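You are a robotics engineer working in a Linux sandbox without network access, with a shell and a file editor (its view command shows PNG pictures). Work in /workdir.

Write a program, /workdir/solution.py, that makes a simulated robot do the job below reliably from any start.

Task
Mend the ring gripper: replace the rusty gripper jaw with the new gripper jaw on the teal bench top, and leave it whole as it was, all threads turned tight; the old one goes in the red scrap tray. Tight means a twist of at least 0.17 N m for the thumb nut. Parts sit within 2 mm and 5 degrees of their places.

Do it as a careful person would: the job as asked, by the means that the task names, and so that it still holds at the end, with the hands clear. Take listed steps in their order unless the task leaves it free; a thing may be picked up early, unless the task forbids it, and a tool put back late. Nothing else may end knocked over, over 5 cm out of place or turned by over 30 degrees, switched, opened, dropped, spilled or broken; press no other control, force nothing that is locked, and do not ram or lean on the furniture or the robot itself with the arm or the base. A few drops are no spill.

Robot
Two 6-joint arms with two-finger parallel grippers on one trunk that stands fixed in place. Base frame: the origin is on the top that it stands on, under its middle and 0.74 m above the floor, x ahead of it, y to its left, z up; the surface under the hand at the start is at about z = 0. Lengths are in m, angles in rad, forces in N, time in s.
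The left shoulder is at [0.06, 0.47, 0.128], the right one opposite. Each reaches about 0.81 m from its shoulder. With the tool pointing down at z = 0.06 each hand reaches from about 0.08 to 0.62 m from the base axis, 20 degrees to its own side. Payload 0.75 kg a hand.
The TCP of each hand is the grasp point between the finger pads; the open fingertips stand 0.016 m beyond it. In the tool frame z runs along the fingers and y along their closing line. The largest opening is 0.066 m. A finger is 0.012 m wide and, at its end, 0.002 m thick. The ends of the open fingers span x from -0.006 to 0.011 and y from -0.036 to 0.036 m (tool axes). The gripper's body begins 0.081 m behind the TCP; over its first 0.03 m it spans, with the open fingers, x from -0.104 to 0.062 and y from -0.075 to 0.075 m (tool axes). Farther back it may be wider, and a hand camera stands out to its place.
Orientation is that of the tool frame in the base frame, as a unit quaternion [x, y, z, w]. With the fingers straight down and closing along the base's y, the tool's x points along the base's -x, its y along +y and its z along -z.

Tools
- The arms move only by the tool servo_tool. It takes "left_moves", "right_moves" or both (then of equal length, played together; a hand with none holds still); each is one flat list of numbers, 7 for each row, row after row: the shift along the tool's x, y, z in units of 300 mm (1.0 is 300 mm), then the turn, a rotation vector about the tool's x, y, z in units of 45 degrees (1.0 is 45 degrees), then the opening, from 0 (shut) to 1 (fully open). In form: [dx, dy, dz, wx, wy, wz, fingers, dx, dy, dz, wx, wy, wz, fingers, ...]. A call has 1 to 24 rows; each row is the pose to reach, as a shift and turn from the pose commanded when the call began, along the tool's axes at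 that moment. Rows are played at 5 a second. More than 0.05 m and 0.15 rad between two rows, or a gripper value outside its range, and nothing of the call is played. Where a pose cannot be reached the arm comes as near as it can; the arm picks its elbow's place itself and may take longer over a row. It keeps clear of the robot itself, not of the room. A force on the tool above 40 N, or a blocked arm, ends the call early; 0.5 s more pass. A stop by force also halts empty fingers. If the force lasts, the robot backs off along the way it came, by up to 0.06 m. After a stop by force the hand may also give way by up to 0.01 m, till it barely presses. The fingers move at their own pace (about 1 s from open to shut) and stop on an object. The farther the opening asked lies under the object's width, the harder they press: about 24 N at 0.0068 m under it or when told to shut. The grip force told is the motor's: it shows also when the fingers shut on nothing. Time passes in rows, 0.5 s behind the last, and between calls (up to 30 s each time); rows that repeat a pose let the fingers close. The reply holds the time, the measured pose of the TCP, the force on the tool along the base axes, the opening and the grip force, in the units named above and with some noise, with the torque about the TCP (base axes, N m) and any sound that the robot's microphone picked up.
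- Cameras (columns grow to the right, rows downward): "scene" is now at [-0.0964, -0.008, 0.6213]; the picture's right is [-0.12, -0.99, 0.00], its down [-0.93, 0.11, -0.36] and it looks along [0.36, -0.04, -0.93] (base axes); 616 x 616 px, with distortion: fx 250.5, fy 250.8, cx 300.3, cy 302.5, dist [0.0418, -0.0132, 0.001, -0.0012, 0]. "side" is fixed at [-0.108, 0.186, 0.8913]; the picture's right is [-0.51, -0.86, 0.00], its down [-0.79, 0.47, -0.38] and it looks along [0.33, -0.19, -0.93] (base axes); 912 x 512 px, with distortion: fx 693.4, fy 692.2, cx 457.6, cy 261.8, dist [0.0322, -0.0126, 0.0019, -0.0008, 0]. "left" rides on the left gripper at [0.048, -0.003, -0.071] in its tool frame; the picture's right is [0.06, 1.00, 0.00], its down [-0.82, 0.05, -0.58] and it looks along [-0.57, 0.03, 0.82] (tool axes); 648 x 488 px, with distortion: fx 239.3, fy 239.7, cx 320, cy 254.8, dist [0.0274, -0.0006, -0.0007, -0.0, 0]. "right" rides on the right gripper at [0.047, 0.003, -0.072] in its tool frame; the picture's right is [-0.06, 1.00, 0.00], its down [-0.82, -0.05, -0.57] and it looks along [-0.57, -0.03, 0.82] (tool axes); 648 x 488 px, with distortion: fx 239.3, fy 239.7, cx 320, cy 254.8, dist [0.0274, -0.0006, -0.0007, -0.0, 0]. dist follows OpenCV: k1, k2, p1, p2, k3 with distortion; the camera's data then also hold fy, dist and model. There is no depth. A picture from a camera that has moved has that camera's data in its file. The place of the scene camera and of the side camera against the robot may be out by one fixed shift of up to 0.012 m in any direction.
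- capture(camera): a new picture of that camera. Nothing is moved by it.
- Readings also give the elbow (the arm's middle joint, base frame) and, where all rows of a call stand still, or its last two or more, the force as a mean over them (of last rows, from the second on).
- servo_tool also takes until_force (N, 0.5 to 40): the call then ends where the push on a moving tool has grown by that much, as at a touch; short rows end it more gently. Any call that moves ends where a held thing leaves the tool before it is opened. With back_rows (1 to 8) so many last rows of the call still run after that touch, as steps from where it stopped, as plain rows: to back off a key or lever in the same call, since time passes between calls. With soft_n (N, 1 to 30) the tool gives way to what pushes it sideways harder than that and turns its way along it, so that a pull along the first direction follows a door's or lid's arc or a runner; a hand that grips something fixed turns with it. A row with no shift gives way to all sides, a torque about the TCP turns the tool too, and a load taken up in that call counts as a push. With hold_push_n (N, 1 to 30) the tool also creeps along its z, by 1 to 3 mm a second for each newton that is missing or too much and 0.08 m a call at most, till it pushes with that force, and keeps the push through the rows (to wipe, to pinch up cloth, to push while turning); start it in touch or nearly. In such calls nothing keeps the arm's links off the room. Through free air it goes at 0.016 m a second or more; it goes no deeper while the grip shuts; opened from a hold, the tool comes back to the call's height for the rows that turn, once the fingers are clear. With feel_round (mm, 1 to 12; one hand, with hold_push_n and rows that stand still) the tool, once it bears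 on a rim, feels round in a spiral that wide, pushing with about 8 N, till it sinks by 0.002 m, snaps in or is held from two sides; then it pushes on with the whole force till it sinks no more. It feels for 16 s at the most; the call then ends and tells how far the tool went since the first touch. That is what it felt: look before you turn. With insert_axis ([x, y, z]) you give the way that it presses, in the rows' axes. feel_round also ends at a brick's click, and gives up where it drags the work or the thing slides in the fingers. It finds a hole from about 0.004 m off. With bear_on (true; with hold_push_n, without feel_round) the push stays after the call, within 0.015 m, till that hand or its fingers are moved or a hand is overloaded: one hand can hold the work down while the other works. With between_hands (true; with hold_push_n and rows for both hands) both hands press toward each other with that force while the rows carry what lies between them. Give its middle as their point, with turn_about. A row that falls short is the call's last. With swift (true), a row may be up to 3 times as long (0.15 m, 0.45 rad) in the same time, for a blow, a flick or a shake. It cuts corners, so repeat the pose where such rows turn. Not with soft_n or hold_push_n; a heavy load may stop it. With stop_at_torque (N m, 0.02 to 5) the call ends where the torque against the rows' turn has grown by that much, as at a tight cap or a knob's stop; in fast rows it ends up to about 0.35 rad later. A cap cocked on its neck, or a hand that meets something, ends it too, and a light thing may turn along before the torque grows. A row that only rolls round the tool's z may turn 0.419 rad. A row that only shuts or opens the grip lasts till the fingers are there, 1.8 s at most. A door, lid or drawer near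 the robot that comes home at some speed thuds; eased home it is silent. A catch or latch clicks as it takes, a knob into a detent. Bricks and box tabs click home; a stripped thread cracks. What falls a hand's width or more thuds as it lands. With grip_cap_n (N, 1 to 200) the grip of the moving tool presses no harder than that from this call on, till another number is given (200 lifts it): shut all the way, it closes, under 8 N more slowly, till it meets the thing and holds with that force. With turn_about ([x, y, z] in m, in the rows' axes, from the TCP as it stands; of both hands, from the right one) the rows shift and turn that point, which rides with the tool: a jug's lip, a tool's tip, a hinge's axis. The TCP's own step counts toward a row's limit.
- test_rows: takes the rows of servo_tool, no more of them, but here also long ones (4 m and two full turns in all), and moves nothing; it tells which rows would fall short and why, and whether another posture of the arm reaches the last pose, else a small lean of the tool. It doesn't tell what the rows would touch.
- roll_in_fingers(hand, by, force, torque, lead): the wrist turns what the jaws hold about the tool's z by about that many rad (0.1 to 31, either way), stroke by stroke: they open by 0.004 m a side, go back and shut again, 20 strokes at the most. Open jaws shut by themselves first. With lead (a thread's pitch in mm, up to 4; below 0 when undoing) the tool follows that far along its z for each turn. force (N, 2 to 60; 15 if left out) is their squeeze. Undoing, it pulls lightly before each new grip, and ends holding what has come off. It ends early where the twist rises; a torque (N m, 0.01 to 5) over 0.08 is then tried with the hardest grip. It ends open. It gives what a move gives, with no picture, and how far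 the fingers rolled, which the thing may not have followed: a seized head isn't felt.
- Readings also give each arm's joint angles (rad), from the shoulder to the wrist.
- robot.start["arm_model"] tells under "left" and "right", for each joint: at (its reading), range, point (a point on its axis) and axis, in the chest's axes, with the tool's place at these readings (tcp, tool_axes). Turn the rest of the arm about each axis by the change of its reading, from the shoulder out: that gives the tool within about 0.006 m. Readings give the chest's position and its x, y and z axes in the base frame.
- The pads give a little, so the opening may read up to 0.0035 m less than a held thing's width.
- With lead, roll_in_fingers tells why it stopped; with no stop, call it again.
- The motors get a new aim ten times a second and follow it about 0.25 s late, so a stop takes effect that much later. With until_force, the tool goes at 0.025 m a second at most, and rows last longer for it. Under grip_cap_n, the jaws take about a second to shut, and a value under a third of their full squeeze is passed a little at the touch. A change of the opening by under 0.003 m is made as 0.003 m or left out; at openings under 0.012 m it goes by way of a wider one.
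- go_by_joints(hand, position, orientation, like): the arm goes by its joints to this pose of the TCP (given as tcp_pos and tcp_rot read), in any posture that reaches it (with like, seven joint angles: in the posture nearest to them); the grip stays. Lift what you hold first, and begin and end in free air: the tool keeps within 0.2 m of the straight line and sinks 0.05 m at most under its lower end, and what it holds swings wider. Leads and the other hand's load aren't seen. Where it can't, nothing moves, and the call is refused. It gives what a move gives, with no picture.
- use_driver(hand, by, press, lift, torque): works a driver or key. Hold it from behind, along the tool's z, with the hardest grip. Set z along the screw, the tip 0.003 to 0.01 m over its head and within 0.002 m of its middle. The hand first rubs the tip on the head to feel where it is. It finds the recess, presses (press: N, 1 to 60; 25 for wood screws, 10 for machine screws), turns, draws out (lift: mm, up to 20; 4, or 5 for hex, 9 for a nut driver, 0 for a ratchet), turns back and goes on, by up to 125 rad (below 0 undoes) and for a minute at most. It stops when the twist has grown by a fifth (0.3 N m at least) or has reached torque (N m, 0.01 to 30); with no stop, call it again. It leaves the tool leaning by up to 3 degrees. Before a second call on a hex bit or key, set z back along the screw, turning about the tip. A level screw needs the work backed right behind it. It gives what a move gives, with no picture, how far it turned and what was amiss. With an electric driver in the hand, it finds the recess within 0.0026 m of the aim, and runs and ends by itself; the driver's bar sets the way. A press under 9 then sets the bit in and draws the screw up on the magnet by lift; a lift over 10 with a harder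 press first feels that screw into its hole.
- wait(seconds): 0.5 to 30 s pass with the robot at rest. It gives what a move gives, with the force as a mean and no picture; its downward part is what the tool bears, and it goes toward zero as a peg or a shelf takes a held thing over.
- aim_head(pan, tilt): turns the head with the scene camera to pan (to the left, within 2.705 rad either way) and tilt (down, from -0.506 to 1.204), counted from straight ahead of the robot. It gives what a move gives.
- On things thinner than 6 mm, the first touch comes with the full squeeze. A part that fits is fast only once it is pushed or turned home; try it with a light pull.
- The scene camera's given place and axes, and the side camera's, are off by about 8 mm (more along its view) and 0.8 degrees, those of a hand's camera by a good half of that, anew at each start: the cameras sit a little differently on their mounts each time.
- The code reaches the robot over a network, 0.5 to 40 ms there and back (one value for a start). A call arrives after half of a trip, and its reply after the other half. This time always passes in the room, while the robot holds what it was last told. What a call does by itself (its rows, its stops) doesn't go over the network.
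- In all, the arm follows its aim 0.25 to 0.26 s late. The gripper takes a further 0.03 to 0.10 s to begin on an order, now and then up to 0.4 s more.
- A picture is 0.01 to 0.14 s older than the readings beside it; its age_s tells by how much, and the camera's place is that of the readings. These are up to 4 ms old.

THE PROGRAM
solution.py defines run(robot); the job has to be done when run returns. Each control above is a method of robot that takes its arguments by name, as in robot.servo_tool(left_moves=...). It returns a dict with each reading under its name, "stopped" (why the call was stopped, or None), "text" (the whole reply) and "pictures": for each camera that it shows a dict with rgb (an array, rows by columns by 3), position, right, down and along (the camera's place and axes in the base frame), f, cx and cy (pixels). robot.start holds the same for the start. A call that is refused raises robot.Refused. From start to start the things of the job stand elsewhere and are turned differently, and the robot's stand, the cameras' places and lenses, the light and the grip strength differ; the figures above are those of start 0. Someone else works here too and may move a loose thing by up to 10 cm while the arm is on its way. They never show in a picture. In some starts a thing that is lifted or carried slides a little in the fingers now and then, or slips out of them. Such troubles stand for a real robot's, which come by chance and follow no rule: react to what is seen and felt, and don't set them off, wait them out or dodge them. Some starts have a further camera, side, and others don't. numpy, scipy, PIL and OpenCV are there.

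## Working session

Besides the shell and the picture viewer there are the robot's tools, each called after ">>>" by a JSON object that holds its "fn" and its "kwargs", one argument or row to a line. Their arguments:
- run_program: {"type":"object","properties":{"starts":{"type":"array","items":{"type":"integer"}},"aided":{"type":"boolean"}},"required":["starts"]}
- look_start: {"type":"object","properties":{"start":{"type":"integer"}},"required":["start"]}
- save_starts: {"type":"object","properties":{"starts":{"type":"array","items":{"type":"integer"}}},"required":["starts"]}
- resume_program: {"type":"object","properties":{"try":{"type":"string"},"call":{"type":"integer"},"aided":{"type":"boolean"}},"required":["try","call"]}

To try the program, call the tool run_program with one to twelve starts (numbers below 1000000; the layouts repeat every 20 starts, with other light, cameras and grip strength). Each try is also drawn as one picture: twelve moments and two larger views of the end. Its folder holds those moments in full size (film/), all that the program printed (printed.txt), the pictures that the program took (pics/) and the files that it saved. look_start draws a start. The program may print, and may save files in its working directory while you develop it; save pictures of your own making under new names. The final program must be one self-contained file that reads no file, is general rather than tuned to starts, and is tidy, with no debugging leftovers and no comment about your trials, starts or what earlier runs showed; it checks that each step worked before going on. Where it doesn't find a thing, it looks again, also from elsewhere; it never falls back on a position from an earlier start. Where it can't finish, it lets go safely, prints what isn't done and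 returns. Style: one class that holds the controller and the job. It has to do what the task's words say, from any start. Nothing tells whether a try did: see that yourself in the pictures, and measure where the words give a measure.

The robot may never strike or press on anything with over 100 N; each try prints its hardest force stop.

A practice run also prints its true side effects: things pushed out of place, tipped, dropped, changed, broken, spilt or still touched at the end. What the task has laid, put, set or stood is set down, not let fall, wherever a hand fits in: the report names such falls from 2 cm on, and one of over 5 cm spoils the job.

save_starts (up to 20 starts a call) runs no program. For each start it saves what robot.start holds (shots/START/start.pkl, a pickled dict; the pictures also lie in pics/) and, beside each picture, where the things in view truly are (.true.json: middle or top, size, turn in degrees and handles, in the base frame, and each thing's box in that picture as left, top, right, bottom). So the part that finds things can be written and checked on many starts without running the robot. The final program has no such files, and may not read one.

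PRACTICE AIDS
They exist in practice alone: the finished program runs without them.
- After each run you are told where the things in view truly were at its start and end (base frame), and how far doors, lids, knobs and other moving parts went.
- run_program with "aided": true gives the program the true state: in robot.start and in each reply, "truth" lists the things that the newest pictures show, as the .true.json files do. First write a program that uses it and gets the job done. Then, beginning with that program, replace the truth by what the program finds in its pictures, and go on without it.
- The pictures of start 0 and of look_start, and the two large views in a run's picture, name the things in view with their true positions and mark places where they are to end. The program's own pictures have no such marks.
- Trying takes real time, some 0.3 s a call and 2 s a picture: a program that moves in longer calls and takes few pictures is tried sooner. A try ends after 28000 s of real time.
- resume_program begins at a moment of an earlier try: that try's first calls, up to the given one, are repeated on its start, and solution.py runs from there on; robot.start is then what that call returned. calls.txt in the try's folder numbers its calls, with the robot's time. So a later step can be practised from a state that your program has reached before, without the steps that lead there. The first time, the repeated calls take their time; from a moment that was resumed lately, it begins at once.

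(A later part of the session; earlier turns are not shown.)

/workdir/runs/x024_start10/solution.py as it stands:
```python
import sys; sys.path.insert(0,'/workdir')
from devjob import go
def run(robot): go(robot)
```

```bash
cd /workdir && sed -n 720,967p part4.py; cat devjob.py; cat build.sh; cat solution.py
```

```text
    def look(self):
        """A picture from the working hand; what the hand holds and how it stands to the ring gripper are measured."""
        arm = self.arm
        view = make_view(self.robot.capture(camera=arm.hand)['pictures'][arm.hand])
        if not arm.mount_known:
            self.find_mount(view)
        view.pose = self.tool() @ arm.mount
        mask_fingers(view, self.tool(), arm.opening)
        if arm.load:
            self.watch_load(view)
        view.located = arm.mount_known and self.locate(view)
        if arm.load:
            arm.load.pose = self.tool() @ arm.load.held
        return view

    def find_mount(self, view):
        """Measures, from the outline of the open fingers, how the camera sits on the hand."""
        arm, view.pose = self.arm, SAME
        fingers, doubt = [(finger_shape(arm.opening), inv(arm.mount))], spread(6 * MM, 0.5 * DEG)
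        fit = max((fit_pose(view, fingers, SAME, doubt, (), (8, 5, 3, 2, 2), frame(shift))
                   for shift in itertools.product(np.array([0, -4, 4, -8, 8]) * MM, repeat=3)), key=merit)
        if fit.share > arm.demand:
            arm.mount, arm.mount_known = arm.mount @ inv(fit.pose), True
        arm.demand -= 0.04

    def watch_load(self, view):
        """Measures how the held part sits in the fingers: as it was gripped or slid from there, else swung round."""
        part, tool = self.arm.load, self.tool()
        shapes, others, gripped = [(part.kind.form, SAME)], self.solids(part), tool @ part.gripped
        hinge = lever(placed(tool, (0, 0, 12 * MM)), gripped[:3, 3])
        doubt = hinge @ spread(np.array([0.2, 0.5, 1]) * MM, np.radians([0.7, 0.8, 1.5]), tool) @ hinge.T
        starts = [lifted(part.pose, -slide * MM) for slide in (0, -3, 3, 6, 9)]
        fits = [fit_pose(view, shapes, lifted(gripped, start[2, 3] - gripped[2, 3]), doubt, others, (4, 3, 2, 2), start)
                for start in starts]
        fit = max(fits, key=lambda fit: merit(fit) - 0.025 * abs(fit.pose[2, 3] - part.pose[2, 3]) / MM)
        if fit.share < 0.62:
            swung = [tool @ frame((0, 0, z * MM), (0, pitch * DEG, 0)) @ part.held
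                     for z in range(-8, 21, 2) for pitch in (0, -6, 6, -13, 13)]
            rival = best_fit(view, shapes, swung, spread(1.5 * MM, 1.5 * DEG), others, 14, 10)
            if better(fit, rival, 0.13) is rival:
                fit, part.gripped = rival, inv(tool) @ rival.pose
        if part.kind.holes:
            fit = match_holes(view, part.kind.form, fit, doubt, others, 12 * DEG)
        part.seen = fit.share > 0.52
        if part.seen:
            part.pose, part.held = fit.pose, inv(tool) @ fit.pose

    def locate(self, view):
        """Corrects the pose of a hand's picture by the ring gripper in it, and learns the arm's errors from that."""
        arm, parts, centre = self.arm, self.assembly(), self.fixture[:3, 3]
        others = [(part.kind.form, part.pose) for part in self.things if part.state not in ('home', 'lost')]
        given, tool = view.pose, inv(arm.shift) @ self.tool()
        view.pose = tool @ arm.mount
        at_tool = lever(tool[:3, 3], centre)
        effect = np.hstack([at_tool @ slope_at(arm), lever(arm.base[:3, 3], centre),
                            lever(view.pose[:3, 3], centre) @ np.kron(np.eye(2), view.pose[:3, :3])])
        doubt = effect @ arm.doubt @ effect.T + at_tool @ spread(0.7 * MM, 0.2 * DEG) @ at_tool.T
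        fit = fit_pose(view, parts, self.fixture, doubt, others)
        if len(arm.lessons) < 3 or fit.share < 0.55 or fit.count < 18:
            loose = doubt + spread(3 * MM, 1 * DEG)
            fit = search_widely(view, parts, self.fixture, loose, others)
            if fit.share < 0.55 or fit.count < 60:
                view.pose = given
                return False
            fit = fit_pose(view, parts, self.fixture, doubt, others, (3, 2, 2), fit.pose)
        view.pose = self.fixture @ inv(fit.pose) @ view.pose
        if not arm.load and all(np.abs(arm.angles - angles).max() > 0.08 for angles in arm.lessons):
            gain = arm.doubt @ effect.T @ inv(doubt)
            change = gain @ gap(self.fixture, self.fixture @ inv(fit.pose) @ self.fixture)
            arm.doubt = arm.doubt - gain @ (doubt - fit.doubt) @ gain.T
            arm.offsets, arm.base = arm.offsets + change[:6], nudged(arm.base, change[6:12])
            arm.mount = arm.mount @ frame(change[12:15], change[15:])
            arm.lessons.append(arm.angles)
        arm.shift = view.pose @ inv(self.tool() @ arm.mount) @ arm.shift
        return True

    # ---- Moving ---------------------------------------------------------------------------------
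    def travel(self, goal):
        """Goes up, across at a height that clears the things on the bench, round what is taller, and down to goal."""
        arm = self.arm
        balls, slack = hand_balls(arm.opening, arm.load), 0 if len(arm.lessons) > 1 else 20 * MM
        if norm(gap(self.tool(), goal)[[0, 1, 3, 4, 5]] / (1, 1, 20, 20, 20)) < 6 * MM:
            return self.go(goal)
        up, over = (raised(pose, balls, self.level() + slack) for pose in (self.tool(), goal))
        if up[2, 3] > self.tool()[2, 3] + 3 * MM:
            self.go(up)
        spare, path = -1, None
        for route in self.routes(over):
            rooms = [room(true_tool(arm, angles), balls, self.furniture) for angles in [arm.angles] + route]
            squeeze = min(rooms) - min(rooms[0], rooms[-1], 3 * MARGIN + slack)
            if squeeze > spare:
                spare, path = squeeze, route
            if spare > -2 * MM:
                break
        if spare < -15 * MM:
            raise Trouble(f'the {arm.hand} hand finds no way to {np.round(goal[:3, 3], 2)}')
        self.run_joints(path)
        if over[2, 3] > goal[2, 3] + 1 * MM:
            self.go(goal)

    def routes(self, goal):
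        """Paths of joint angles to goal: the straight one, ever longer detours, and a high one."""
        arm, start = self.arm, self.tool()
        ends = np.array([start[:3, 3], goal[:3, 3]])
        places = BENCH_GRID[::5, ::5].reshape(-1, 3) + (0, 0, ends[:, 2].max())
        places = places[np.abs(norm(places[:, :2] - arm.points[0, :2], axis=1) - np.mean(REACH)) < 0.12]
        places = places[np.argsort(norm(places[:, None] - ends, axis=2).sum(1))[:40]]
        detours = [[frame(place - pose[:3, 3]) @ pose for pose in (start, goal)] for place in places]
        for stops in [[], *detours, [lifted(pose, 0.33 - pose[2, 3]) for pose in (start, goal)]]:
            path = [arm.angles]
            for stop in stops + [goal]:
                leg = path and straight_path(arm, path[-1], stop)
                path = leg and path + leg
            if path:
                yield path[1:]

    def go(self, goal, pace=30 * MM):
        path = straight_path(self.arm, self.arm.angles, goal)
        if path is None:
            raise Trouble(f'the {self.arm.hand} hand cannot reach {np.round(goal[:3, 3], 2)}')
        self.run_joints(path, pace)

    def lower(self, goal):
        """Goes straight down to goal in short steps, and stops where something is in the way."""
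        self.trim(lifted(goal, self.tool()[2, 3] - goal[2, 3]), tolerances(3, 10, 3, 4), tries=3)
        drop = self.tool()[2, 3] - goal[2, 3]
        for height in np.linspace(drop, 0, max(2, int(drop / (12 * MM)) + 2))[1:]:
            step = lifted(goal, height)
            self.go(step, pace=6 * MM)
            if self.tool()[2, 3] > step[2, 3] + 4.5 * MM and self.land(2 * MM):
                self.go(lifted(self.tool(), 10 * MM))
                raise Trouble('something is in the way')

    def trim(self, goal, tolerance, point=(0, 0, 0), tries=4):
        """Brings a point of the tool within tolerance of its place at goal; tells whether it got there."""
        for attempt in range(tries + 1):
            miss = gap(self.tool() @ frame(point), goal @ frame(point))
            if (np.abs(miss) < tolerance).all():
                return True
            if attempt < tries:
                self.run_joints([self.arm.angles + fine_step(self.arm, miss, tolerance, point)])
        return False

    def dip(self, angles, depth):
        """Lowers the tool from these angles, or raises it, by the shoulder alone: the other joints stay at rest."""
        arm, shoulder = self.arm, np.eye(6)[1]
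        turn = -depth / slope_at(arm)[2, 1]
        self.play([angles + arm.sag + shoulder * (turn + np.sign(turn) * arm.friction[1])])

    def land(self, most):
        """Lowers the tool gently, by so much at most; tells whether something has stopped it."""
        angles, height, lever = self.arm.angles, self.tool()[2, 3], abs(slope_at(self.arm)[2, 1])
        for depth in lever * np.arange(0.7 * GIVE, most / lever + 3 * GIVE, 0.45 * GIVE):
            self.dip(angles, depth)
            sunk = height - self.tool()[2, 3]
            if sunk > most or depth - sunk > lever * GIVE * (1 if sunk > 0.7 * MM else 2):
                return sunk <= most
        return True

    def roll(self, angle, **options):
        """Turns the wrist anticlockwise, as seen from above; a free turn also shows where the wrist is truly aimed."""
        arm, count = self.arm, max(int(np.ceil(abs(angle) / 0.401)), 1)
        step = np.eye(6)[5] * angle * np.sign(slope_at(arm)[5, 5])
        reply = self.play([arm.aim + step * (i + 1) / count for i in range(count)], **options)
        if not self.shut() and abs(angle) > 0.1:
            arm.aim, arm.sag[5] = np.r_[arm.aim[:5], arm.angles[5] + np.sign(step[5]) * FRICTION[5]], 0
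        return reply

    def let_go(self, opening):
        """Takes the strain off the joints and opens the fingers."""
        arm = self.arm
        self.play([arm.angles + arm.sag])
        arm.load = None
        self.set_fingers(opening)

    def shut(self):
        return self.arm.grip <= SQUEEZE / FULL_OPENING

    def loosen_empty_hand(self):
        if self.shut() and not self.arm.load:
            self.let_go(max(self.arm.opening + 12 * MM, NUT_OPENING))

    def set_fingers(self, opening):
        grip = min(opening / FULL_OPENING, 1.0)
        if grip != self.arm.grip:
            self.arm.grip = grip
            self.play([self.arm.aim] * 2)

    def run_joints(self, path, pace=30 * MM):
        """Moves through joint angles, leading each moving joint by its friction, and learns that lead."""
        arm, aims, way = self.arm, [], np.zeros(6)
        before, start = arm.angles, arm.aim
        for angles in path:
            way = np.where(np.abs(angles - before) > 3e-4, np.sign(angles - before), way)
            end = np.where(way == 0, start, angles + arm.sag + way * arm.friction)
            aims.append(end)
            before, start = angles, end
        far = np.abs(path[-1] - arm.angles).max() > 0.1
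        if fell_short(self.play(aims, pace)):
            return self.check_arrival(true_tool(arm, path[-1]))
        short = np.clip(path[-1] - arm.angles, -0.02, 0.02) * (way != 0)
        sag = arm.sag + short * (0.7 if far else 0.45)
        arm.sag = np.clip(sag, -SAG, SAG)
        arm.aim = arm.aim + arm.sag - sag
        arm.friction = np.clip(arm.friction + way * short * (0.1 if far else 0.25), FRICTION / 2, FRICTION * 1.6)

    def check_arrival(self, goal):
        """Where the robot has held the hand well back from goal, lest it meet the mast, draws it away from there."""
        arm, place = self.arm, self.tool()[:3, 3]
        if norm(place - goal[:3, 3]) > 10 * MM:
            step = np.linalg.solve(slope_at(arm), np.r_[20 * MM * place[:2] / norm(place[:2]), 2 * MM, 0, 0, 0])
            self.play([arm.angles + step + arm.sag + np.sign(step) * arm.friction], 6 * MM)
            raise Trouble(f'the {arm.hand} hand is held back by the robot itself')

    def play(self, aims, pace=30 * MM, **options):
        """Sends joint aims as rows of the tool's pose, which count from the aim sent last."""
        arm, rows = self.arm, []
        for start, end in zip([arm.aim] + aims, aims):
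            count = 1
            if np.any((end - start)[:5]):
                marks = [forward(arm, start + (end - start) * part)[0] for part in np.linspace(0, 1, 4)]
                steps = np.array([gap(a, b) for a, b in zip(marks, marks[1:])])
                count = int(3 * max(norm(steps[:, :3], axis=1).max() / pace, norm(steps[:, 3:], axis=1).max() / 0.135)) + 1
            rows += [start + (end - start) * (i + 1) / count for i in range(count)]
        for first in range(0, len(rows), 24):
            back, moves = inv(forward(arm, arm.aim)[0]), []
            for aim in rows[first:first + 24]:
                step = back @ forward(arm, aim)[0]
                moves += [*(step[:3, 3] / 0.3), *(turn_of(step) / (np.pi / 4)), arm.grip]
            reply = self.read(self.robot.servo_tool(**{arm.hand + '_moves': [float(x) for x in moves]}, **options))
            arm.aim = arm.angles if fell_short(reply) else aim
            self.check_reply(reply)
            if reply['stopped']:
                break
        return reply

    def check_reply(self, reply):
        arm, why = self.arm, reply['stopped'] or ''
        if arm.load and ('left the tool' in why or arm.opening < arm.load.hold.width - arm.load.hold.slack - 2 * MM):
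            part, arm.load = arm.load, None
            part.state, part.fallen = 'lost', True
            raise Trouble(f'the {part.name} slipped out of the fingers')
        if why and 'torque grew' not in why:
            raise Trouble(why)


def run(robot):
    RingGripperRepair(robot).run()
"""dev wrapper: trace, checkpoints, truth"""
import job, pickle, time, functools, traceback
from job import *
from dev import Log
np.set_printoptions(suppress=True,precision=1,linewidth=220)
KINDS=dict(TRAY=TRAY,RING=RING,COVER=COVER,NUT=NUT,JAW=JAW)
def g6(a,b):
    g=gap(a,b); return np.r_[g[:3]*1e3,np.degrees(g[3:])]
def fmt(a):
    if hasattr(a,'name'): return a.name
    if hasattr(a,'hand'): return a.hand
    if isinstance(a,np.ndarray) and a.shape==(4,4): return str(a[:3,3]*1e3)
    if isinstance(a,(float,np.floating)): return f'{a:.4g}'
    if isinstance(a,(bool,np.bool_,int,str)) or a is None: return str(a)
    if isinstance(a,np.ndarray) and a.shape==(3,): return str(a*1e3)
    return '.'
TRACED='check_seat sits prepare take_off find_rust scrap fit check_whole finish unscrew screw_on start_thread tighten wrist_span reach_nut comes_off bring fetch put_aside set_down leave insert line_up survey find visit discover follow calibrate travel land stand_up'.split()
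class Dev(RingGripperRepair):
    skip_until=None; stop_at=None; depth=0
    def say(self,*a):
        self.tr.write(f'{self.robot.n:4d} {self.last["time_s"]:6.1f} '+' '*self.depth+' '.join(str(x) for x in a)+'\n');self.tr.flush()
    def read(self,reply):
        self.last=reply
        for l in reply['text'].split('\n'):
            if l.startswith(('heard','stopped in')) or 'out of reach' in l or 'fall short' in l:
                if 'torque grew' not in l: self.say('!!',l[:170])
        return super().read(reply)
    def rel(self,pose): return g6(self.fixture,pose)
    def truth_of(self,part):
        T=self.truth or []
        names={'NUT':['thumb nut'],'RING':['guard ring'],'COVER':['jaw cover'],'TRAY':['scrap tray'],'JAW':['rusty gripper jaw'] if part.tint=='rust' else ['gripper jaw']}
        k=[k for k,v in KINDS.items() if v is part.kind][0]
        T=[t for t in T if t['name'] in names[k]]
        if not T or part.pose is None or self.centre is None: return ''
        mid=centre_of(part.kind.form,part.pose)-self.fixture[:3,3]
        t=min(T,key=lambda t:norm(np.array(t['centre'])-self.centre-mid))
        return f"true-est {(np.array(t['centre'])-self.centre-mid)*1e3} yaw {t['yaw']} tilt {t['tilt']}/{np.degrees(tilt_of(part.pose)):.0f}"
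    def look(self):
        t0=self.tool();self.fits_seen=[]
        v=super().look()
        self.truth=self.robot.last.get('truth')
        a=self.arm;s=f'look#{self.npic} loc={v.located}'
        if self.fits_seen: f=self.fits_seen[-1];s+=f' {f.share:.2f}/{f.count}'
        s+=f' corr {g6(t0,self.tool())}'
        if a.load:
            p=a.load;s+=f'\n{"":14}{" "*self.depth}load {self.load_fit} held {p.held[:3,3]*1e3} tilt {np.degrees(p.held[:2,2])}'
            if p.seat is not None and norm(gap(self.fixture@p.seat,p.pose)[:2])<.02: s+=f' to seat {g6(self.fixture@p.seat,p.pose)}'
            s+=' '+self.truth_of(p)
        self.say(s)
        self.robot.mark('look',dict(n=self.npic,pose=v.pose,tool=self.tool(),opening=a.opening,hand=a.hand,fixture=self.fixture,things=[(t.name,t.state,t.pose,t.seat) for t in self.things],furniture=[p for f,p in self.furniture]))
        self.npic+=1
        return v
    def watch_load(self,view):
        super().watch_load(view);f=max(self.fits_seen,key=merit);self.load_fit=f'{f.share:.2f}/{f.count}x{len(self.fits_seen)}';self.fits_seen=[]
    def accept(self,view,fit,part):
        before=part.pose;ok=super().accept(view,fit,part)
        self.say('accept',part.name,ok,f'{fit.share:.2f}/{fit.count}',g6(before,fit.pose) if before is not None and fit.pose is not None else '','at',self.rel(fit.pose) if fit.pose is not None else '',self.truth_of(part) if ok else '')
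        return ok
    def grip(self,part,hold,*a):
        if part.state not in('threaded','home'): self.say('grip rank',hold.rank,'lean',round(np.degrees(np.arccos(-self.tool()[2,2]))),self.arm.hand,self.arm.angles.round(2))
        super().grip(part,hold,*a)
    def roll(self,angle,**o):
        r=super().roll(angle,**o)
        if self.shut():
            nut=min(self.nuts,key=lambda n:norm((self.fixture@n.seat)[:2,3]-self.tool()[:2,3]))
            self.say(f'roll {angle:.2f} tq',r[self.arm.hand+'_wrist_torque'][2],'w',self.arm.opening,'stop' if r['stopped'] else '','tool',(self.tool()[:3,3]-(self.fixture@nut.seat)[:3,3])*1e3)
        return r
    def dip(self,angles,depth):
        super().dip(angles,depth);a=self.arm
        self.say(f'dip {depth*1e3:.1f} moved',g6(true_tool(a,angles),self.tool())[:3],'F',np.array(self.last[a.hand+'_contact_force']),'sag',(a.sag*1e3).round(),'fr',round(a.friction[1]*1e3))
    def attempt(self,name,step,**k):
        if self.skip_until:
            if name!=self.skip_until: return True
            self.skip_until=None
        if name==self.stop_at: raise SystemExit
        self.save(name);self.say('==',name);t=time.time();n=self.robot.n
        ok=super().attempt(name,step,**k);self.say(f'== {ok} {self.robot.n-n} calls {time.time()-t:.0f} s');return ok
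    hazard=None; fuse=None
    def play(self,aims,pace=30*MM,**o):
        a=self.arm
        if not(self.hazard and a.load and a.grip==0): return super().play(aims,pace,**o)
        if self.fuse is None: self.fuse=self.rng.exponential(self.hazard)
        t=self.last['time_s'];marks=[forward(a,x)[0] for x in [a.aim]+list(aims)]
        need=.5+.2*sum(1+int(max(norm(gap(p,q)[:3])/pace,norm(gap(p,q)[3:])/.135)) for p,q in zip(marks,marks[1:]))
        if need<self.fuse:
            r=super().play(aims,pace,**o);self.fuse-=self.last['time_s']-t;return r
        k=self.fuse/need*len(aims);i=int(k);self.fuse=None;pts=[a.aim]+list(aims)
        super().play(list(aims[:i])+[pts[i]+(pts[i+1]-pts[i])*(k-i)],pace)
        self.drop()
    def drop(self):
        a=self.arm;p=a.load;self.say('INJECT',p.name,'at',self.rel(p.pose));a.load=None
        self.set_fingers(a.opening+4*MM);self.robot.wait(seconds=.5);self.set_fingers(0);p.state,p.fallen='lost',True
        raise Trouble(f'the {p.name} slipped out of the fingers (injected)')
    def save(self,name):
        st={k:v for k,v in vars(self).items() if k not in('robot','tr','last','skip_until','stop_at','fits_seen','hazard','fuse','rng')}
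        kinds=[[k for k,v in KINDS.items() if v is t.kind][0] for t in self.things]
        pickle.dump((self.robot.n,st,kinds),open(f'ck_{self.robot.n}.pkl','wb'))
        open('cks.txt','a').write(f'{self.robot.n} {name}\n')
def traced(name):
    fn=getattr(RingGripperRepair,name)
    def call(self,*a,**k):
        self.say('>',name,*[fmt(x) for x in a]);self.depth+=1
        try:
            r=fn(self,*a,**k)
            if r is not None and name in('sits','tighten','wrist_span','reach_nut','comes_off','land'): self.say('<',np.degrees(r) if name=='wrist_span' else fmt(r),f'{self.fits_seen[-1].share:.2f}/{self.fits_seen[-1].count}' if name=='sits' else '')
            return r
        except Exception as e:
            if not getattr(e,'said',0):
                self.say('TROUBLE',repr(e));e.said=1
                if not isinstance(e,(Trouble,SystemExit)): traceback.print_exc()
            raise
        finally: self.depth-=1
    return call
for n in TRACED:
    if hasattr(RingGripperRepair,n): setattr(Dev,n,traced(n))
class Rob(Log):
    def __getattr__(s,name):
        f=Log.__getattr__(s,name)
        def call(**kw):
            s.last=f(**kw);return s.last
        return call
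_fit=job.fit_pose
def make(robot,resume=None,stop_at=None,cls=Dev,hazard=None,seed=0,begin=None):
    j=cls.__new__(cls);j.tr=open('trace.txt','w');j.robot=R=Rob(robot);R.last=robot.start;j.last=robot.start;j.fits_seen=[];j.stop_at=stop_at
    def fit(*a,**k):
        f=_fit(*a,**k);j.fits_seen.append(f);return f
    job.fit_pose=fit
    j.hazard=hazard;j.rng=np.random.default_rng(seed+int(abs(robot.start['left_tcp_pos'][0])*1e4))
    if resume:
        run,call=resume
        R.n,st,kinds=pickle.load(open(f'/workdir/runs/{run}/ck_{call}.pkl','rb'));vars(j).update(st);j.depth=0
        for t,k in zip(j.things,kinds):
            t.kind=KINDS[k]
            for a,b in dict(hold=None,fallen=False,misses=0,seen=True,gripped=None,decoys=[]).items(): vars(t).setdefault(a,b)
            if t.hold: vars(t.hold).setdefault('slack',3*MM)
        j.skip_until=[l.split(' ',1)[1].strip() for l in open(f'/workdir/runs/{run}/cks.txt') if l.startswith(f'{call} ')][-1]
        j.skip_until=begin or j.skip_until
    else:
        j.npic=0;j.truth=None;j.centre=None
        for t in robot.start.get('truth') or []:
            if t['name']=='guard ring': j.centre=np.r_[t['centre'][:2],0]
        j.__init__(R)
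    return j
def go(robot,**k):
    j=make(robot,**k)
    try: j.run()
    except SystemExit: j.save(j.stop_at)
    except Exception: traceback.print_exc()
#!/bin/sh
cd /workdir && cat part1.py part2.py part3.py > base.py && cat base.py part4.py > job.py && python -c "import job" && wc -l job.py
import sys; sys.path.insert(0,"/workdir")
from tx import *
def run(robot):
    j,nut=setup(robot);A=(.5,-.5,-1.5,-2.5)*2
    for k in [dict(dz=4,shut=10,full=True),dict(dz=4,shut=10,stop_at_torque=.17),dict(dz=2,shut=10,stop_at_torque=.17),dict(dz=6,shut=10,stop_at_torque=.17),dict(dz=0,shut=10,stop_at_torque=.17),
              dict(dz=4,shut=10,size=.4,stop_at_torque=.17),dict(dz=4,shut=10,size=1.2,stop_at_torque=.17),dict(dz=4,shut=10,row=.135,stop_at_torque=.17),
              dict(dz=4,shut=10,yaw=3.3,stop_at_torque=.17),dict(dz=4,shut=10,yaw=6.6,stop_at_torque=.17),dict(dz=4,shut=5,stop_at_torque=.17)]:
        try: sweep(j,nut,A,**k)
        except Exception as e: print(k,repr(e)[:90]);j.let_go(NUT_OPENING)
```

```bash
cd /workdir && cat ck.py; echo ------; cat db.py; echo -----; cat g2.py; echo ----; cat ov.py; echo ----; cat tr.sh; cat ed.py; ls runs | tail -30; ls *.pkl
```

```text
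"""load a checkpoint offline"""
from devjob import *
def loadck(run,call):
    j=RingGripperRepair.__new__(RingGripperRepair)
    n,st,kinds=pickle.load(open(f'/workdir/runs/{run}/ck_{call}.pkl','rb'));vars(j).update(st)
    for t,k in zip(j.things,kinds): t.kind=KINDS[k]
    return j
def plan_map(j,extra=(),out='/workdir/v/m.png',s=900):
    im=np.full((int(.8*s),int(1.3*s),3),255,np.uint8)
    P=lambda p:(int((.65-p[1])*s),int((.62-p[0])*s))
    for p,b in zip(BENCH_GRID.reshape(-1,3),j.bare.ravel()):
        if b>0: cv2.circle(im,P(p),2,(200,200,120),-1)
    for form,pose in j.furniture+j.solids():
        c=placed(pose,form.corners);cv2.polylines(im,[cv2.convexHull(np.array([P(p) for p in c]))],True,(0,0,0),1)
    for pts,col in extra:
        for p in pts: cv2.circle(im,P(p),4,col,-1)
    cv2.imwrite(out,im)
------
"""discover benchmark: db.py mk runs... | db.py kind stride [v]"""
from hb import *
from dev import load
import glob,multiprocessing as mp,os
def tint(n): return 'brass' if 'nut' in n else 'orange' if 'ring' in n else 'red' if 'tray' in n else 'rust' if 'rusty' in n else 'steel'
def world(it):
    j,v=setup(it);F=it['furniture']
    j.furniture=list(zip([MAST_FOOT,MAST_POLE,SHOULDER,SHOULDER]+[WALL]*(len(F)>5)+[LEAFLET],F))
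    for t in j.things: t.tint=tint(t.name)
    return j,v
if sys.argv[1]=='mk':
    os.makedirs('/tmp/db',exist_ok=True)
    for d in sorted(sum([glob.glob(f'runs/{r}_*') for r in sys.argv[2:]],[])):
        L=load(d);centre=[np.r_[t['centre'][:2],0] for t in L[0][2]['truth'] if t['name']=='guard ring'][0];prev=None
        for kind,a,b,c in L:
            if kind=='capture': last=b
            elif kind=='mark' and a=='look':
                lost=any(t[1]=='lost' and t[2] is not None or t[1]=='lost' and 'new' in t[0] and b['things'][4][1]!='home' and b['tool'][2,3]>.11 and norm(b['tool'][:2,3]-b['fixture'][:2,3])>.06 for t in b['things'])
                if not any(t[1]=='held' for t in b['things']) and b['tool'][2,3]>.11 and (lost or b['n']%9==0):
                    pickle.dump(dict(b,picture=last['pictures'][b['hand']],truth=last.get('truth'),centre=centre,run=d[5:]),open(f'/tmp/db/{d[5:]}_{b["n"]:03d}_{"L" if lost else "n"}.pkl','wb'))
    raise SystemExit
def one(f):
    it=pickle.load(open(f,'rb'));j,v=world(it);out=[]
    sel=[t for t in j.things if sys.argv[1] in t.name and t.name not in('jaw',) and t.state in('loose','lost') and (t.name!='jaw cover' or sys.argv[1]=='cover')]
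    sel=[t for t in sel if t.state=='lost'] or sel[:1]
    for part in sel:
        old=part.pose,part.state;part.state='lost'
        if not part.kind.holes and old[1]!='lost': part.pose=None
        seen=[];acc=j.accept
        def accept(*a): seen.append([x for x in a if hasattr(x,'share')][0]);return acc(*a)
        j.accept=accept;t=time.time();ok=j.discover(v,part);j.accept=acc
        e=err(it,part) if ok else None
        vis=old[1]=='loose' and in_sight(v,centre_of(part.kind.form,old[0])[None])[0] and norm(old[0][:3,3]-v.pose[:3,3])<.26
        good=ok and e is not None and norm(e[:3])<8 and abs(e[3])<20
        col=tinted(v,part.tint)[covered(v,[(part.kind.form,part.pose)])&~v.blind].mean() if ok else 0
        out.append((os.path.basename(f)[:-4],part.name,'right' if good else 'WRONG' if ok else 'MISS' if vis else 'none',e,seen[-1].share if seen else 0,seen[-1].count if seen else 0,col,time.time()-t,part.pose))
        part.pose,part.state=old
    return out
if __name__=='__main__':
    F=sorted(glob.glob('/tmp/db/*'));k=int(sys.argv[2]);F=[f for i,f in enumerate(F) if f.endswith('L.pkl') and k<50 or i%k==0]
    R=sum(mp.Pool(2).map(one,F,1),[])
    from collections import Counter
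    print(Counter(r[2] for r in R),'mean s',round(np.mean([r[7] for r in R]),1),'colour of right',np.percentile([r[6] for r in R if r[2]=='right'],[0,5,25,50]).round(2).tolist(),'share',np.percentile([r[4] for r in R if r[2]=='right'],[0,5,25,50]).round(2).tolist())
    for r in R:
        if r[2] in('WRONG','MISS') and len(sys.argv)>3: print(r[0],r[1],r[2],r[3],f'{r[4]:.2f}/{r[5]} col {r[6]:.2f}')
-----
"""dev: views of a devjob run (with marks), overlays, bundle fit"""
from job import *
from dev import load
np.set_printoptions(suppress=True,precision=2,linewidth=200)
def views(run):
    out=[];last=None
    for kind,a,b,c in load('/workdir/runs/'+run):
        if kind=='capture': last=b
        elif kind=='mark' and a=='look':
            v=make_view(last['pictures'][b['hand']]);vars(v).update(b);v.truth=last.get('truth')
            mask_fingers(v,v.tool,v.opening);out.append(v)
    return out
def crop(v,pose,centre,half=100,s=4):
    c=pixels(v,placed(pose,np.array([centre])*MM))[0]
    x0,y0=int(c[0]-half),int(c[1]-half)
    M=np.array([[s,0,-(x0-.5)*s-.5],[0,s,-(y0-.5)*s-.5]],float)
    return cv2.warpAffine(np.ascontiguousarray(v.rgb[...,::-1]),M,(2*half*s,2*half*s),flags=cv2.INTER_CUBIC),M
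def tile(ims,cols,out='/workdir/v/m.png'):
    while len(ims)%cols: ims.append(np.zeros_like(ims[0]))
    cv2.imwrite(out,np.vstack([np.hstack(ims[i:i+cols]) for i in range(0,len(ims),cols)]))
def show(v,parts,pose,centre,half=100,s=4,blockers=()):
    im,M=crop(v,pose,centre,half,s)
    e=visible_edges(v,parts,pose,blockers)
    if len(e.points):
        off,found=find_edges(v,e,2)
        for u,ok in zip(e.spots@M[:,:2].T+M[:,2],found&(abs(off)<.8)): cv2.circle(im,tuple(u.round().astype(int)),2,(0,255,0) if ok else (255,0,255),-1)
    return im
def bundle(build,P,V,poses,iters=(4,3,2,1.5,1.5),free=None,blockers=None):
    keys=free or list(P)
    for reach in iters:
        A=[];B=[];form=build(P)
        ders=[]
        for k in keys:
            Q=dict(P);Q[k]+=.001;ders.append(build(Q))
        for i,(v,pose) in enumerate(zip(V,poses)):
            eye=placed(inv(pose),v.pose[:3,3]);E=outline(form,eye)
            pts=placed(pose,E[:,:3]);sp=pixels(v,pts);ok=in_sight(v,sp)&~hidden(E[:,:3],eye,form)
            for f,w in (blockers[i] if blockers else ()):
                ok&=~hidden(placed(inv(w),pts),placed(inv(w),v.pose[:3,3]),f)
            if not ok.any() or any(len(outline(d,eye))!=len(E) for d in ders): continue
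            al=pixels(v,pts+1e-4*E[:,3:6]@pose[:3,:3].T)-sp;ac=al[:,::-1]*(-1,1)/norm(al,axis=1,keepdims=True)
            e=Record(points=pts[ok],spots=sp[ok],across=ac[ok],dark=E[ok,6]);off,found=find_edges(v,e,reach)
            J=np.stack([((pixels(v,placed(pose,outline(d,eye)[:,:3]))-sp)*ac).sum(1)[ok]/.001 for d in ders],1)
            A.append(J[found]);B.append(off[found])
        A=np.vstack(A);B=np.concatenate(B);x=np.zeros(len(keys))
        for _ in range(5):
            w=1/(1+((B-A@x)/(reach/4))**2);H=A.T@(A*w[:,None])+np.eye(len(keys))*.3;x=np.linalg.solve(H,A.T@(w*B))
        for k,d in zip(keys,x): P[k]+=d
    sd=np.sqrt(np.diag(inv(H)))*.5
    print(' '.join(f'{k}={P[k]:.2f}({s:.2f})' for k,s in zip(keys,sd)),'inl',(abs(B-A@x)<.7).mean().round(2),len(B))
    return P
----
"""ov.py run thing half scale cols n..."""
from g2 import *
import sys
run,name,half,s,cols=sys.argv[1:6];V=views(run);ims=[]
K={'jaw':JAW,'nut':NUT,'rin':RING,'cov':COVER}
for n in sys.argv[6:]:
    v=V[int(n)];t=[t for t in v.things if t[0]==name][0];k=[K[x] for x in K if x in name][-1]
    n=int(n);tp=t[2]
    if t[1]!='held' and n+1<len(V): tp=[t for t in V[n+1].things if t[0]==name][0][2] if [t for t in V[n+1].things if t[0]==name][0][1]!='held' else tp
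    im=show(v,[(k.form,SAME)],tp,centre_of(k.form,SAME)*1e3,int(half),int(s));cv2.putText(im,str(n),(5,25),0,.9,(0,255,255),2);ims.append(im)
tile(ims,int(cols))
----
#!/bin/sh
# tr.sh run from to [lines] [skip]
awk "/$2/,/$3/" runs/$1/trace.txt | grep -v " dip \|> land\|< True\|> follow\|> line_up\|> discover\|> set_down" | sed 's/  */ /g; s/\[ /[/g; s/ \]/]/g; s/-0\. /0 /g' | cut -c1-200 | tail -n +${5:-1} | head -${4:-60}
def edit(f,pairs):
    p=open(f).read()
    for a,b in pairs:
        if isinstance(a,tuple):
            i=p.index(a[0]);j=p.index(a[1],i);p=p[:i]+b+p[j:]
        else:
            assert a in p,a
            p=p.replace(a,b)
    open(f,'w').write(p)
025_start21
025_start26
025_start27
025_start32
025_start33
025_start34
025_start8
026_start27
027_start27
028_start27
029_start100
029_start101
029_start102
029_start103
029_start104
029_start105
029_start106
029_start107
029_start108
029_start109
029_start110
029_start111
030_start107
031_start107
032_start107
033_start107
034_start107
035_start107
036_start107
x024_start10
band.pkl
fing.pkl
kin.pkl
replay.pkl
```

```bash
cd /workdir && grep -n "INJECT" runs/029_start110/trace.txt; awk '/INJECT new jaw/{f=1} f{print; n++} n>70{exit}' runs/029_start110/trace.txt | cut -c1-210
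```

```text
206: 335  456.7    INJECT jaw cover at [ 60.7 227.3  11.8  -0.6  -0.3  45. ]
247: 375  521.5   INJECT rusty jaw at [ -14.9 -231.9   51.8    0.2   -0.1   -0.5]
320: 453  599.0    INJECT new jaw at [  0.8 -24.2  53.2  -0.5  -1.  -90.3]
 453  599.0    INJECT new jaw at [  0.8 -24.2  53.2  -0.5  -1.  -90.3]
 456  602.1    TROUBLE Trouble('the new jaw slipped out of the fingers (injected)')
 458  604.0 > fit new jaw
 458  604.0  > bring new jaw .
 458  604.0   > fetch new jaw .
 458  604.0    > find new jaw
 458  604.0     > visit [200.8   7.2   0. ]
 458  604.0      > travel [195.1 -11.9 120.5]
 463  613.6      look#52 loc=True 0.78/424 corr [0.3 0.3 0.4 0.2 0.1 0.2]
 463  613.6     > discover . new jaw
 463  613.6      accept new jaw True 0.72/85 [  -4.8  -15.7   28.5   10.4 -171.   -46.2] at [  -3.9  -39.9   81.7 -117.2  103.4   33. ] true-est [ 5.6 -2.4  7.9] yaw -89.0 tilt 14/149
 464  619.2    > travel [195.3  -2.9 134.1]
 467  626.3    look#53 loc=True 0.80/397 corr [ 0.  -0.5 -0.4 -0.2 -0.   0.3]
 467  626.3    > follow . new jaw
 467  626.3     accept new jaw True 0.80/82 [  3.9  13.1 -18.7  -9.7  -5.2  -6.1] at [  -0.1  -26.8   63.  -116.4  111.9   17.5] true-est [ -1.3 -11.9  28.3] yaw -89.0 tilt 14/158
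 467  626.3    TROUBLE Trouble('the new jaw lies out of the reach of the fingers')
 467  626.3 > fit new jaw
 467  626.3  > bring new jaw .
 467  626.3   > fetch new jaw .
 468  628.9    > travel [199.2   9.9  99.7]
 473  642.9    look#54 loc=True 0.81/482 corr [-0.3  0.1  1.9  0.3 -0.  -0.2]
 473  642.9    > follow . new jaw
 473  642.9     accept new jaw True 0.74/96 [  3.4   0.9   9.9 -11.   10.6  -0.2] at [   3.4  -25.9   72.9 -125.2  124.4   18.7] true-est [-0.5 -8.4 19.6] yaw -89.0 tilt 14/168
 473  642.9    TROUBLE Trouble('the new jaw lies out of the reach of the fingers')
 473  642.9 > fit new jaw
 473  642.9  > bring new jaw .
 473  642.9   > fetch new jaw .
 474  645.1    > travel [200.5   5.8 108.4]
 480  660.6    look#55 loc=True 0.80/403 corr [-0.   0.3 -0.5 -0.2 -0.  -0. ]
 480  660.6    > follow . new jaw
 480  660.6     accept new jaw True 0.66/89 [-1.7  0.9  2.2  1.2  1.9 -3.2] at [   1.7  -24.9   75.1 -121.4  127.8   22. ] true-est [  1.6 -10.   17.2] yaw -89.0 tilt 14/166
 484  665.8    > land 0.002
 485  666.5     dip 3.5 moved [-0.1  0.1  0.1] F [ -2.2 -10.7  10.4] sag [-1. -7. -0. 11. -3. -3.] fr 23
 486  667.2     dip 5.7 moved [-0.1  0.2  0. ] F [ -6.  -17.9   9.4] sag [-1. -7. -0. 11. -3. -3.] fr 23
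 487  668.0     dip 7.9 moved [0.  0.2 0. ] F [-1.3 -5.9 16.5] sag [-1. -7. -0. 11. -3. -3.] fr 23
 488  668.7     dip 10.2 moved [0.  0.2 0. ] F [ -3.6 -13.1  15.8] sag [-1. -7. -0. 11. -3. -3.] fr 23
 488  668.7     < True 
 489  669.7    TROUBLE Trouble('something is in the way')
 489  669.7 > fit new jaw
 489  669.7  > bring new jaw .
 489  669.7   > fetch new jaw .
 490  671.4    > travel [196.3   8.  110.8]
 496  687.0    look#56 loc=True 0.82/483 corr [ 0.2 -0.3 -0.2  0.2  0.1  0. ]
 496  687.0    > follow . new jaw
 496  687.0     accept new jaw True 0.63/71 [ 2.1 -0.8  0.2  0.7 -0.9  0.9] at [   3.8  -25.7   75.2 -121.8  125.9   21.7] true-est [-0.8 -9.5 17. ] yaw -89.0 tilt 14/165
 496  687.0    TROUBLE Trouble('the new jaw lies out of the reach of the fingers')
 496  687.0 > fit new jaw
 496  687.0  > bring new jaw .
 496  687.0   > fetch new jaw .
 497  689.2    > travel [200.7   6.9 111. ]
 503  704.9    look#57 loc=True 0.80/412 corr [ 0.   0.2  0.9  0.  -0.1 -0. ]
 503  704.9    > follow . new jaw
 503  704.9     accept new jaw True 0.84/79 [-3.7 -2.1 -6.8 -9.5 -6.2  0.8] at [   0.1  -27.8   68.4 -125.3  127.5    4.7] true-est [ 0.4 -3.5 24.5] yaw -89.0 tilt 14/177
 508  710.5    > land 0.002
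 509  711.3     dip 3.4 moved [-0.   0.   0.1] F [-0.8 -9.3  9.3] sag [  0. -12.   3.  10.  -4.  -2.] fr 20
 510  712.0     dip 5.6 moved [-0.   0.   0.1] F [-1.  -4.2 11.8] sag [  0. -12.   3.  10.  -4.  -2.] fr 20
 511  712.8     dip 7.8 moved [-0.   0.   0.1] F [ -4.3 -17.6   8.8] sag [  0. -12.   3.  10.  -4.  -2.] fr 20
 512  713.5     dip 10.0 moved [-0.   0.1  0. ] F [ -3.2 -15.   12.5] sag [  0. -12.   3.  10.  -4.  -2.] fr 20
 512  713.5     < True 
 513  714.4    TROUBLE Trouble('something is in the way')
 513  714.4 > fit new jaw
 513  714.4  > bring new jaw .
 513  714.4   > fetch new jaw .
 514  716.2    > travel [197.5   1.4 103.5]
 520  731.7    look#58 loc=True 0.82/474 corr [-0.3  0.  -0.7 -0.1  0.2 -0. ]
 520  731.7    > follow . new jaw
 520  731.7     accept new jaw True 0.70/90 [ 1.   0.2  1.7  1.  -0.2  2.5] at [   1.1  -27.6   70.1 -127.4  124.2    5.7] true-est [-0.6 -4.  22.8] yaw -89.0 tilt 14/176
 520  731.7    TROUBLE Trouble('the new jaw lies out of the reach of the fingers')
 520  731.7 > fit new jaw
 520  731.7  > bring new jaw .
 520  731.7   > fetch new jaw .
```

```bash
cd /workdir && cat hb.py | head -40; ls /tmp/db | wc -l; cp part2.py part2_v036.py; cp part4.py part4_v036.py; cp part1.py part1_v036.py; cp job.py job_v036.py
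```

```text
"""held-part benchmark: hb.py kind [-v]"""
import job,sys,pickle,time
from job import *
np.set_printoptions(suppress=True,precision=1,linewidth=200)
def kind_of(n): return COVER if 'cover' in n else RING if 'ring' in n else NUT if 'nut' in n else TRAY if 'tray' in n else JAW
def setup(it):
    j=RingGripperRepair.__new__(RingGripperRepair);j.fixture=it['fixture']
    j.things=[thing(n,kind_of(n),'',s) for n,st,p,s in it['things']]
    for t,(n,st,p,s) in zip(j.things,it['things']): t.state,t.pose=st,p
    j.tool=lambda:it['tool']
    v=make_view(it['picture']);v.pose=it['pose'];mask_fingers(v,it['tool'],it['opening'])
    return j,v
def err(it,part):
    names={NUT.form.edges.shape:['thumb nut']}
    n=part.name;names=['thumb nut'] if 'nut' in n else ['rusty gripper jaw'] if 'rusty' in n else ['gripper jaw'] if 'jaw' in n and 'cover' not in n else [n]
    T=[t for t in it['truth'] if t['name'] in names]
    if not T: return None
    mid=centre_of(part.kind.form,part.pose)-it['fixture'][:3,3]
    t=min(T,key=lambda t:norm(np.array(t['centre'])-it['centre']-mid))
    return np.r_[(np.array(t['centre'])-it['centre']-mid)*1e3,t['tilt']-np.degrees(tilt_of(part.pose))]
def seq(a):
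    name,items=a;out=[];held=None
    for it in items:
        j,v=setup(it);part=[t for t in j.things if t.state=='held'][0]
        if norm(part.pose[:2,3]-j.fixture[:2,3])>.15: far=True
        else: far=False
        if held is None:
            held=inv(it['tool'])@part.pose
            if tilt_of(part.pose)<8*DEG:
                c=frame(centre_of(part.kind.form,SAME));up=tipped(part.pose@c,0)@inv(c)
                held=inv(it['tool'])@fit_pose(v,[(part.kind.form,SAME)],up,spread(2*MM,.1*DEG),j.solids(part)).pose
                held=held@c@frame(np.r_[np.random.default_rng(it['n']).normal(0,.3*MM,3)],np.random.default_rng(it['n']+1).normal(0,.4*DEG,3))@inv(c)
            gripped=held
        part.gripped=gripped
        part.held=held;part.pose=it['tool']@held;j.arm=Record(load=part,opening=it['opening']);part.hold=part.kind.grips[0]
        fits=[];f0=job.fit_pose
        j.watch_load(v);held=part.held;gripped=part.gripped
        e=err(it,part)
        if e is None: continue
        f=fit_pose(v,[(part.kind.form,SAME)],part.pose,spread(.1*MM,.1*DEG),j.solids(part),(2,))
160
```

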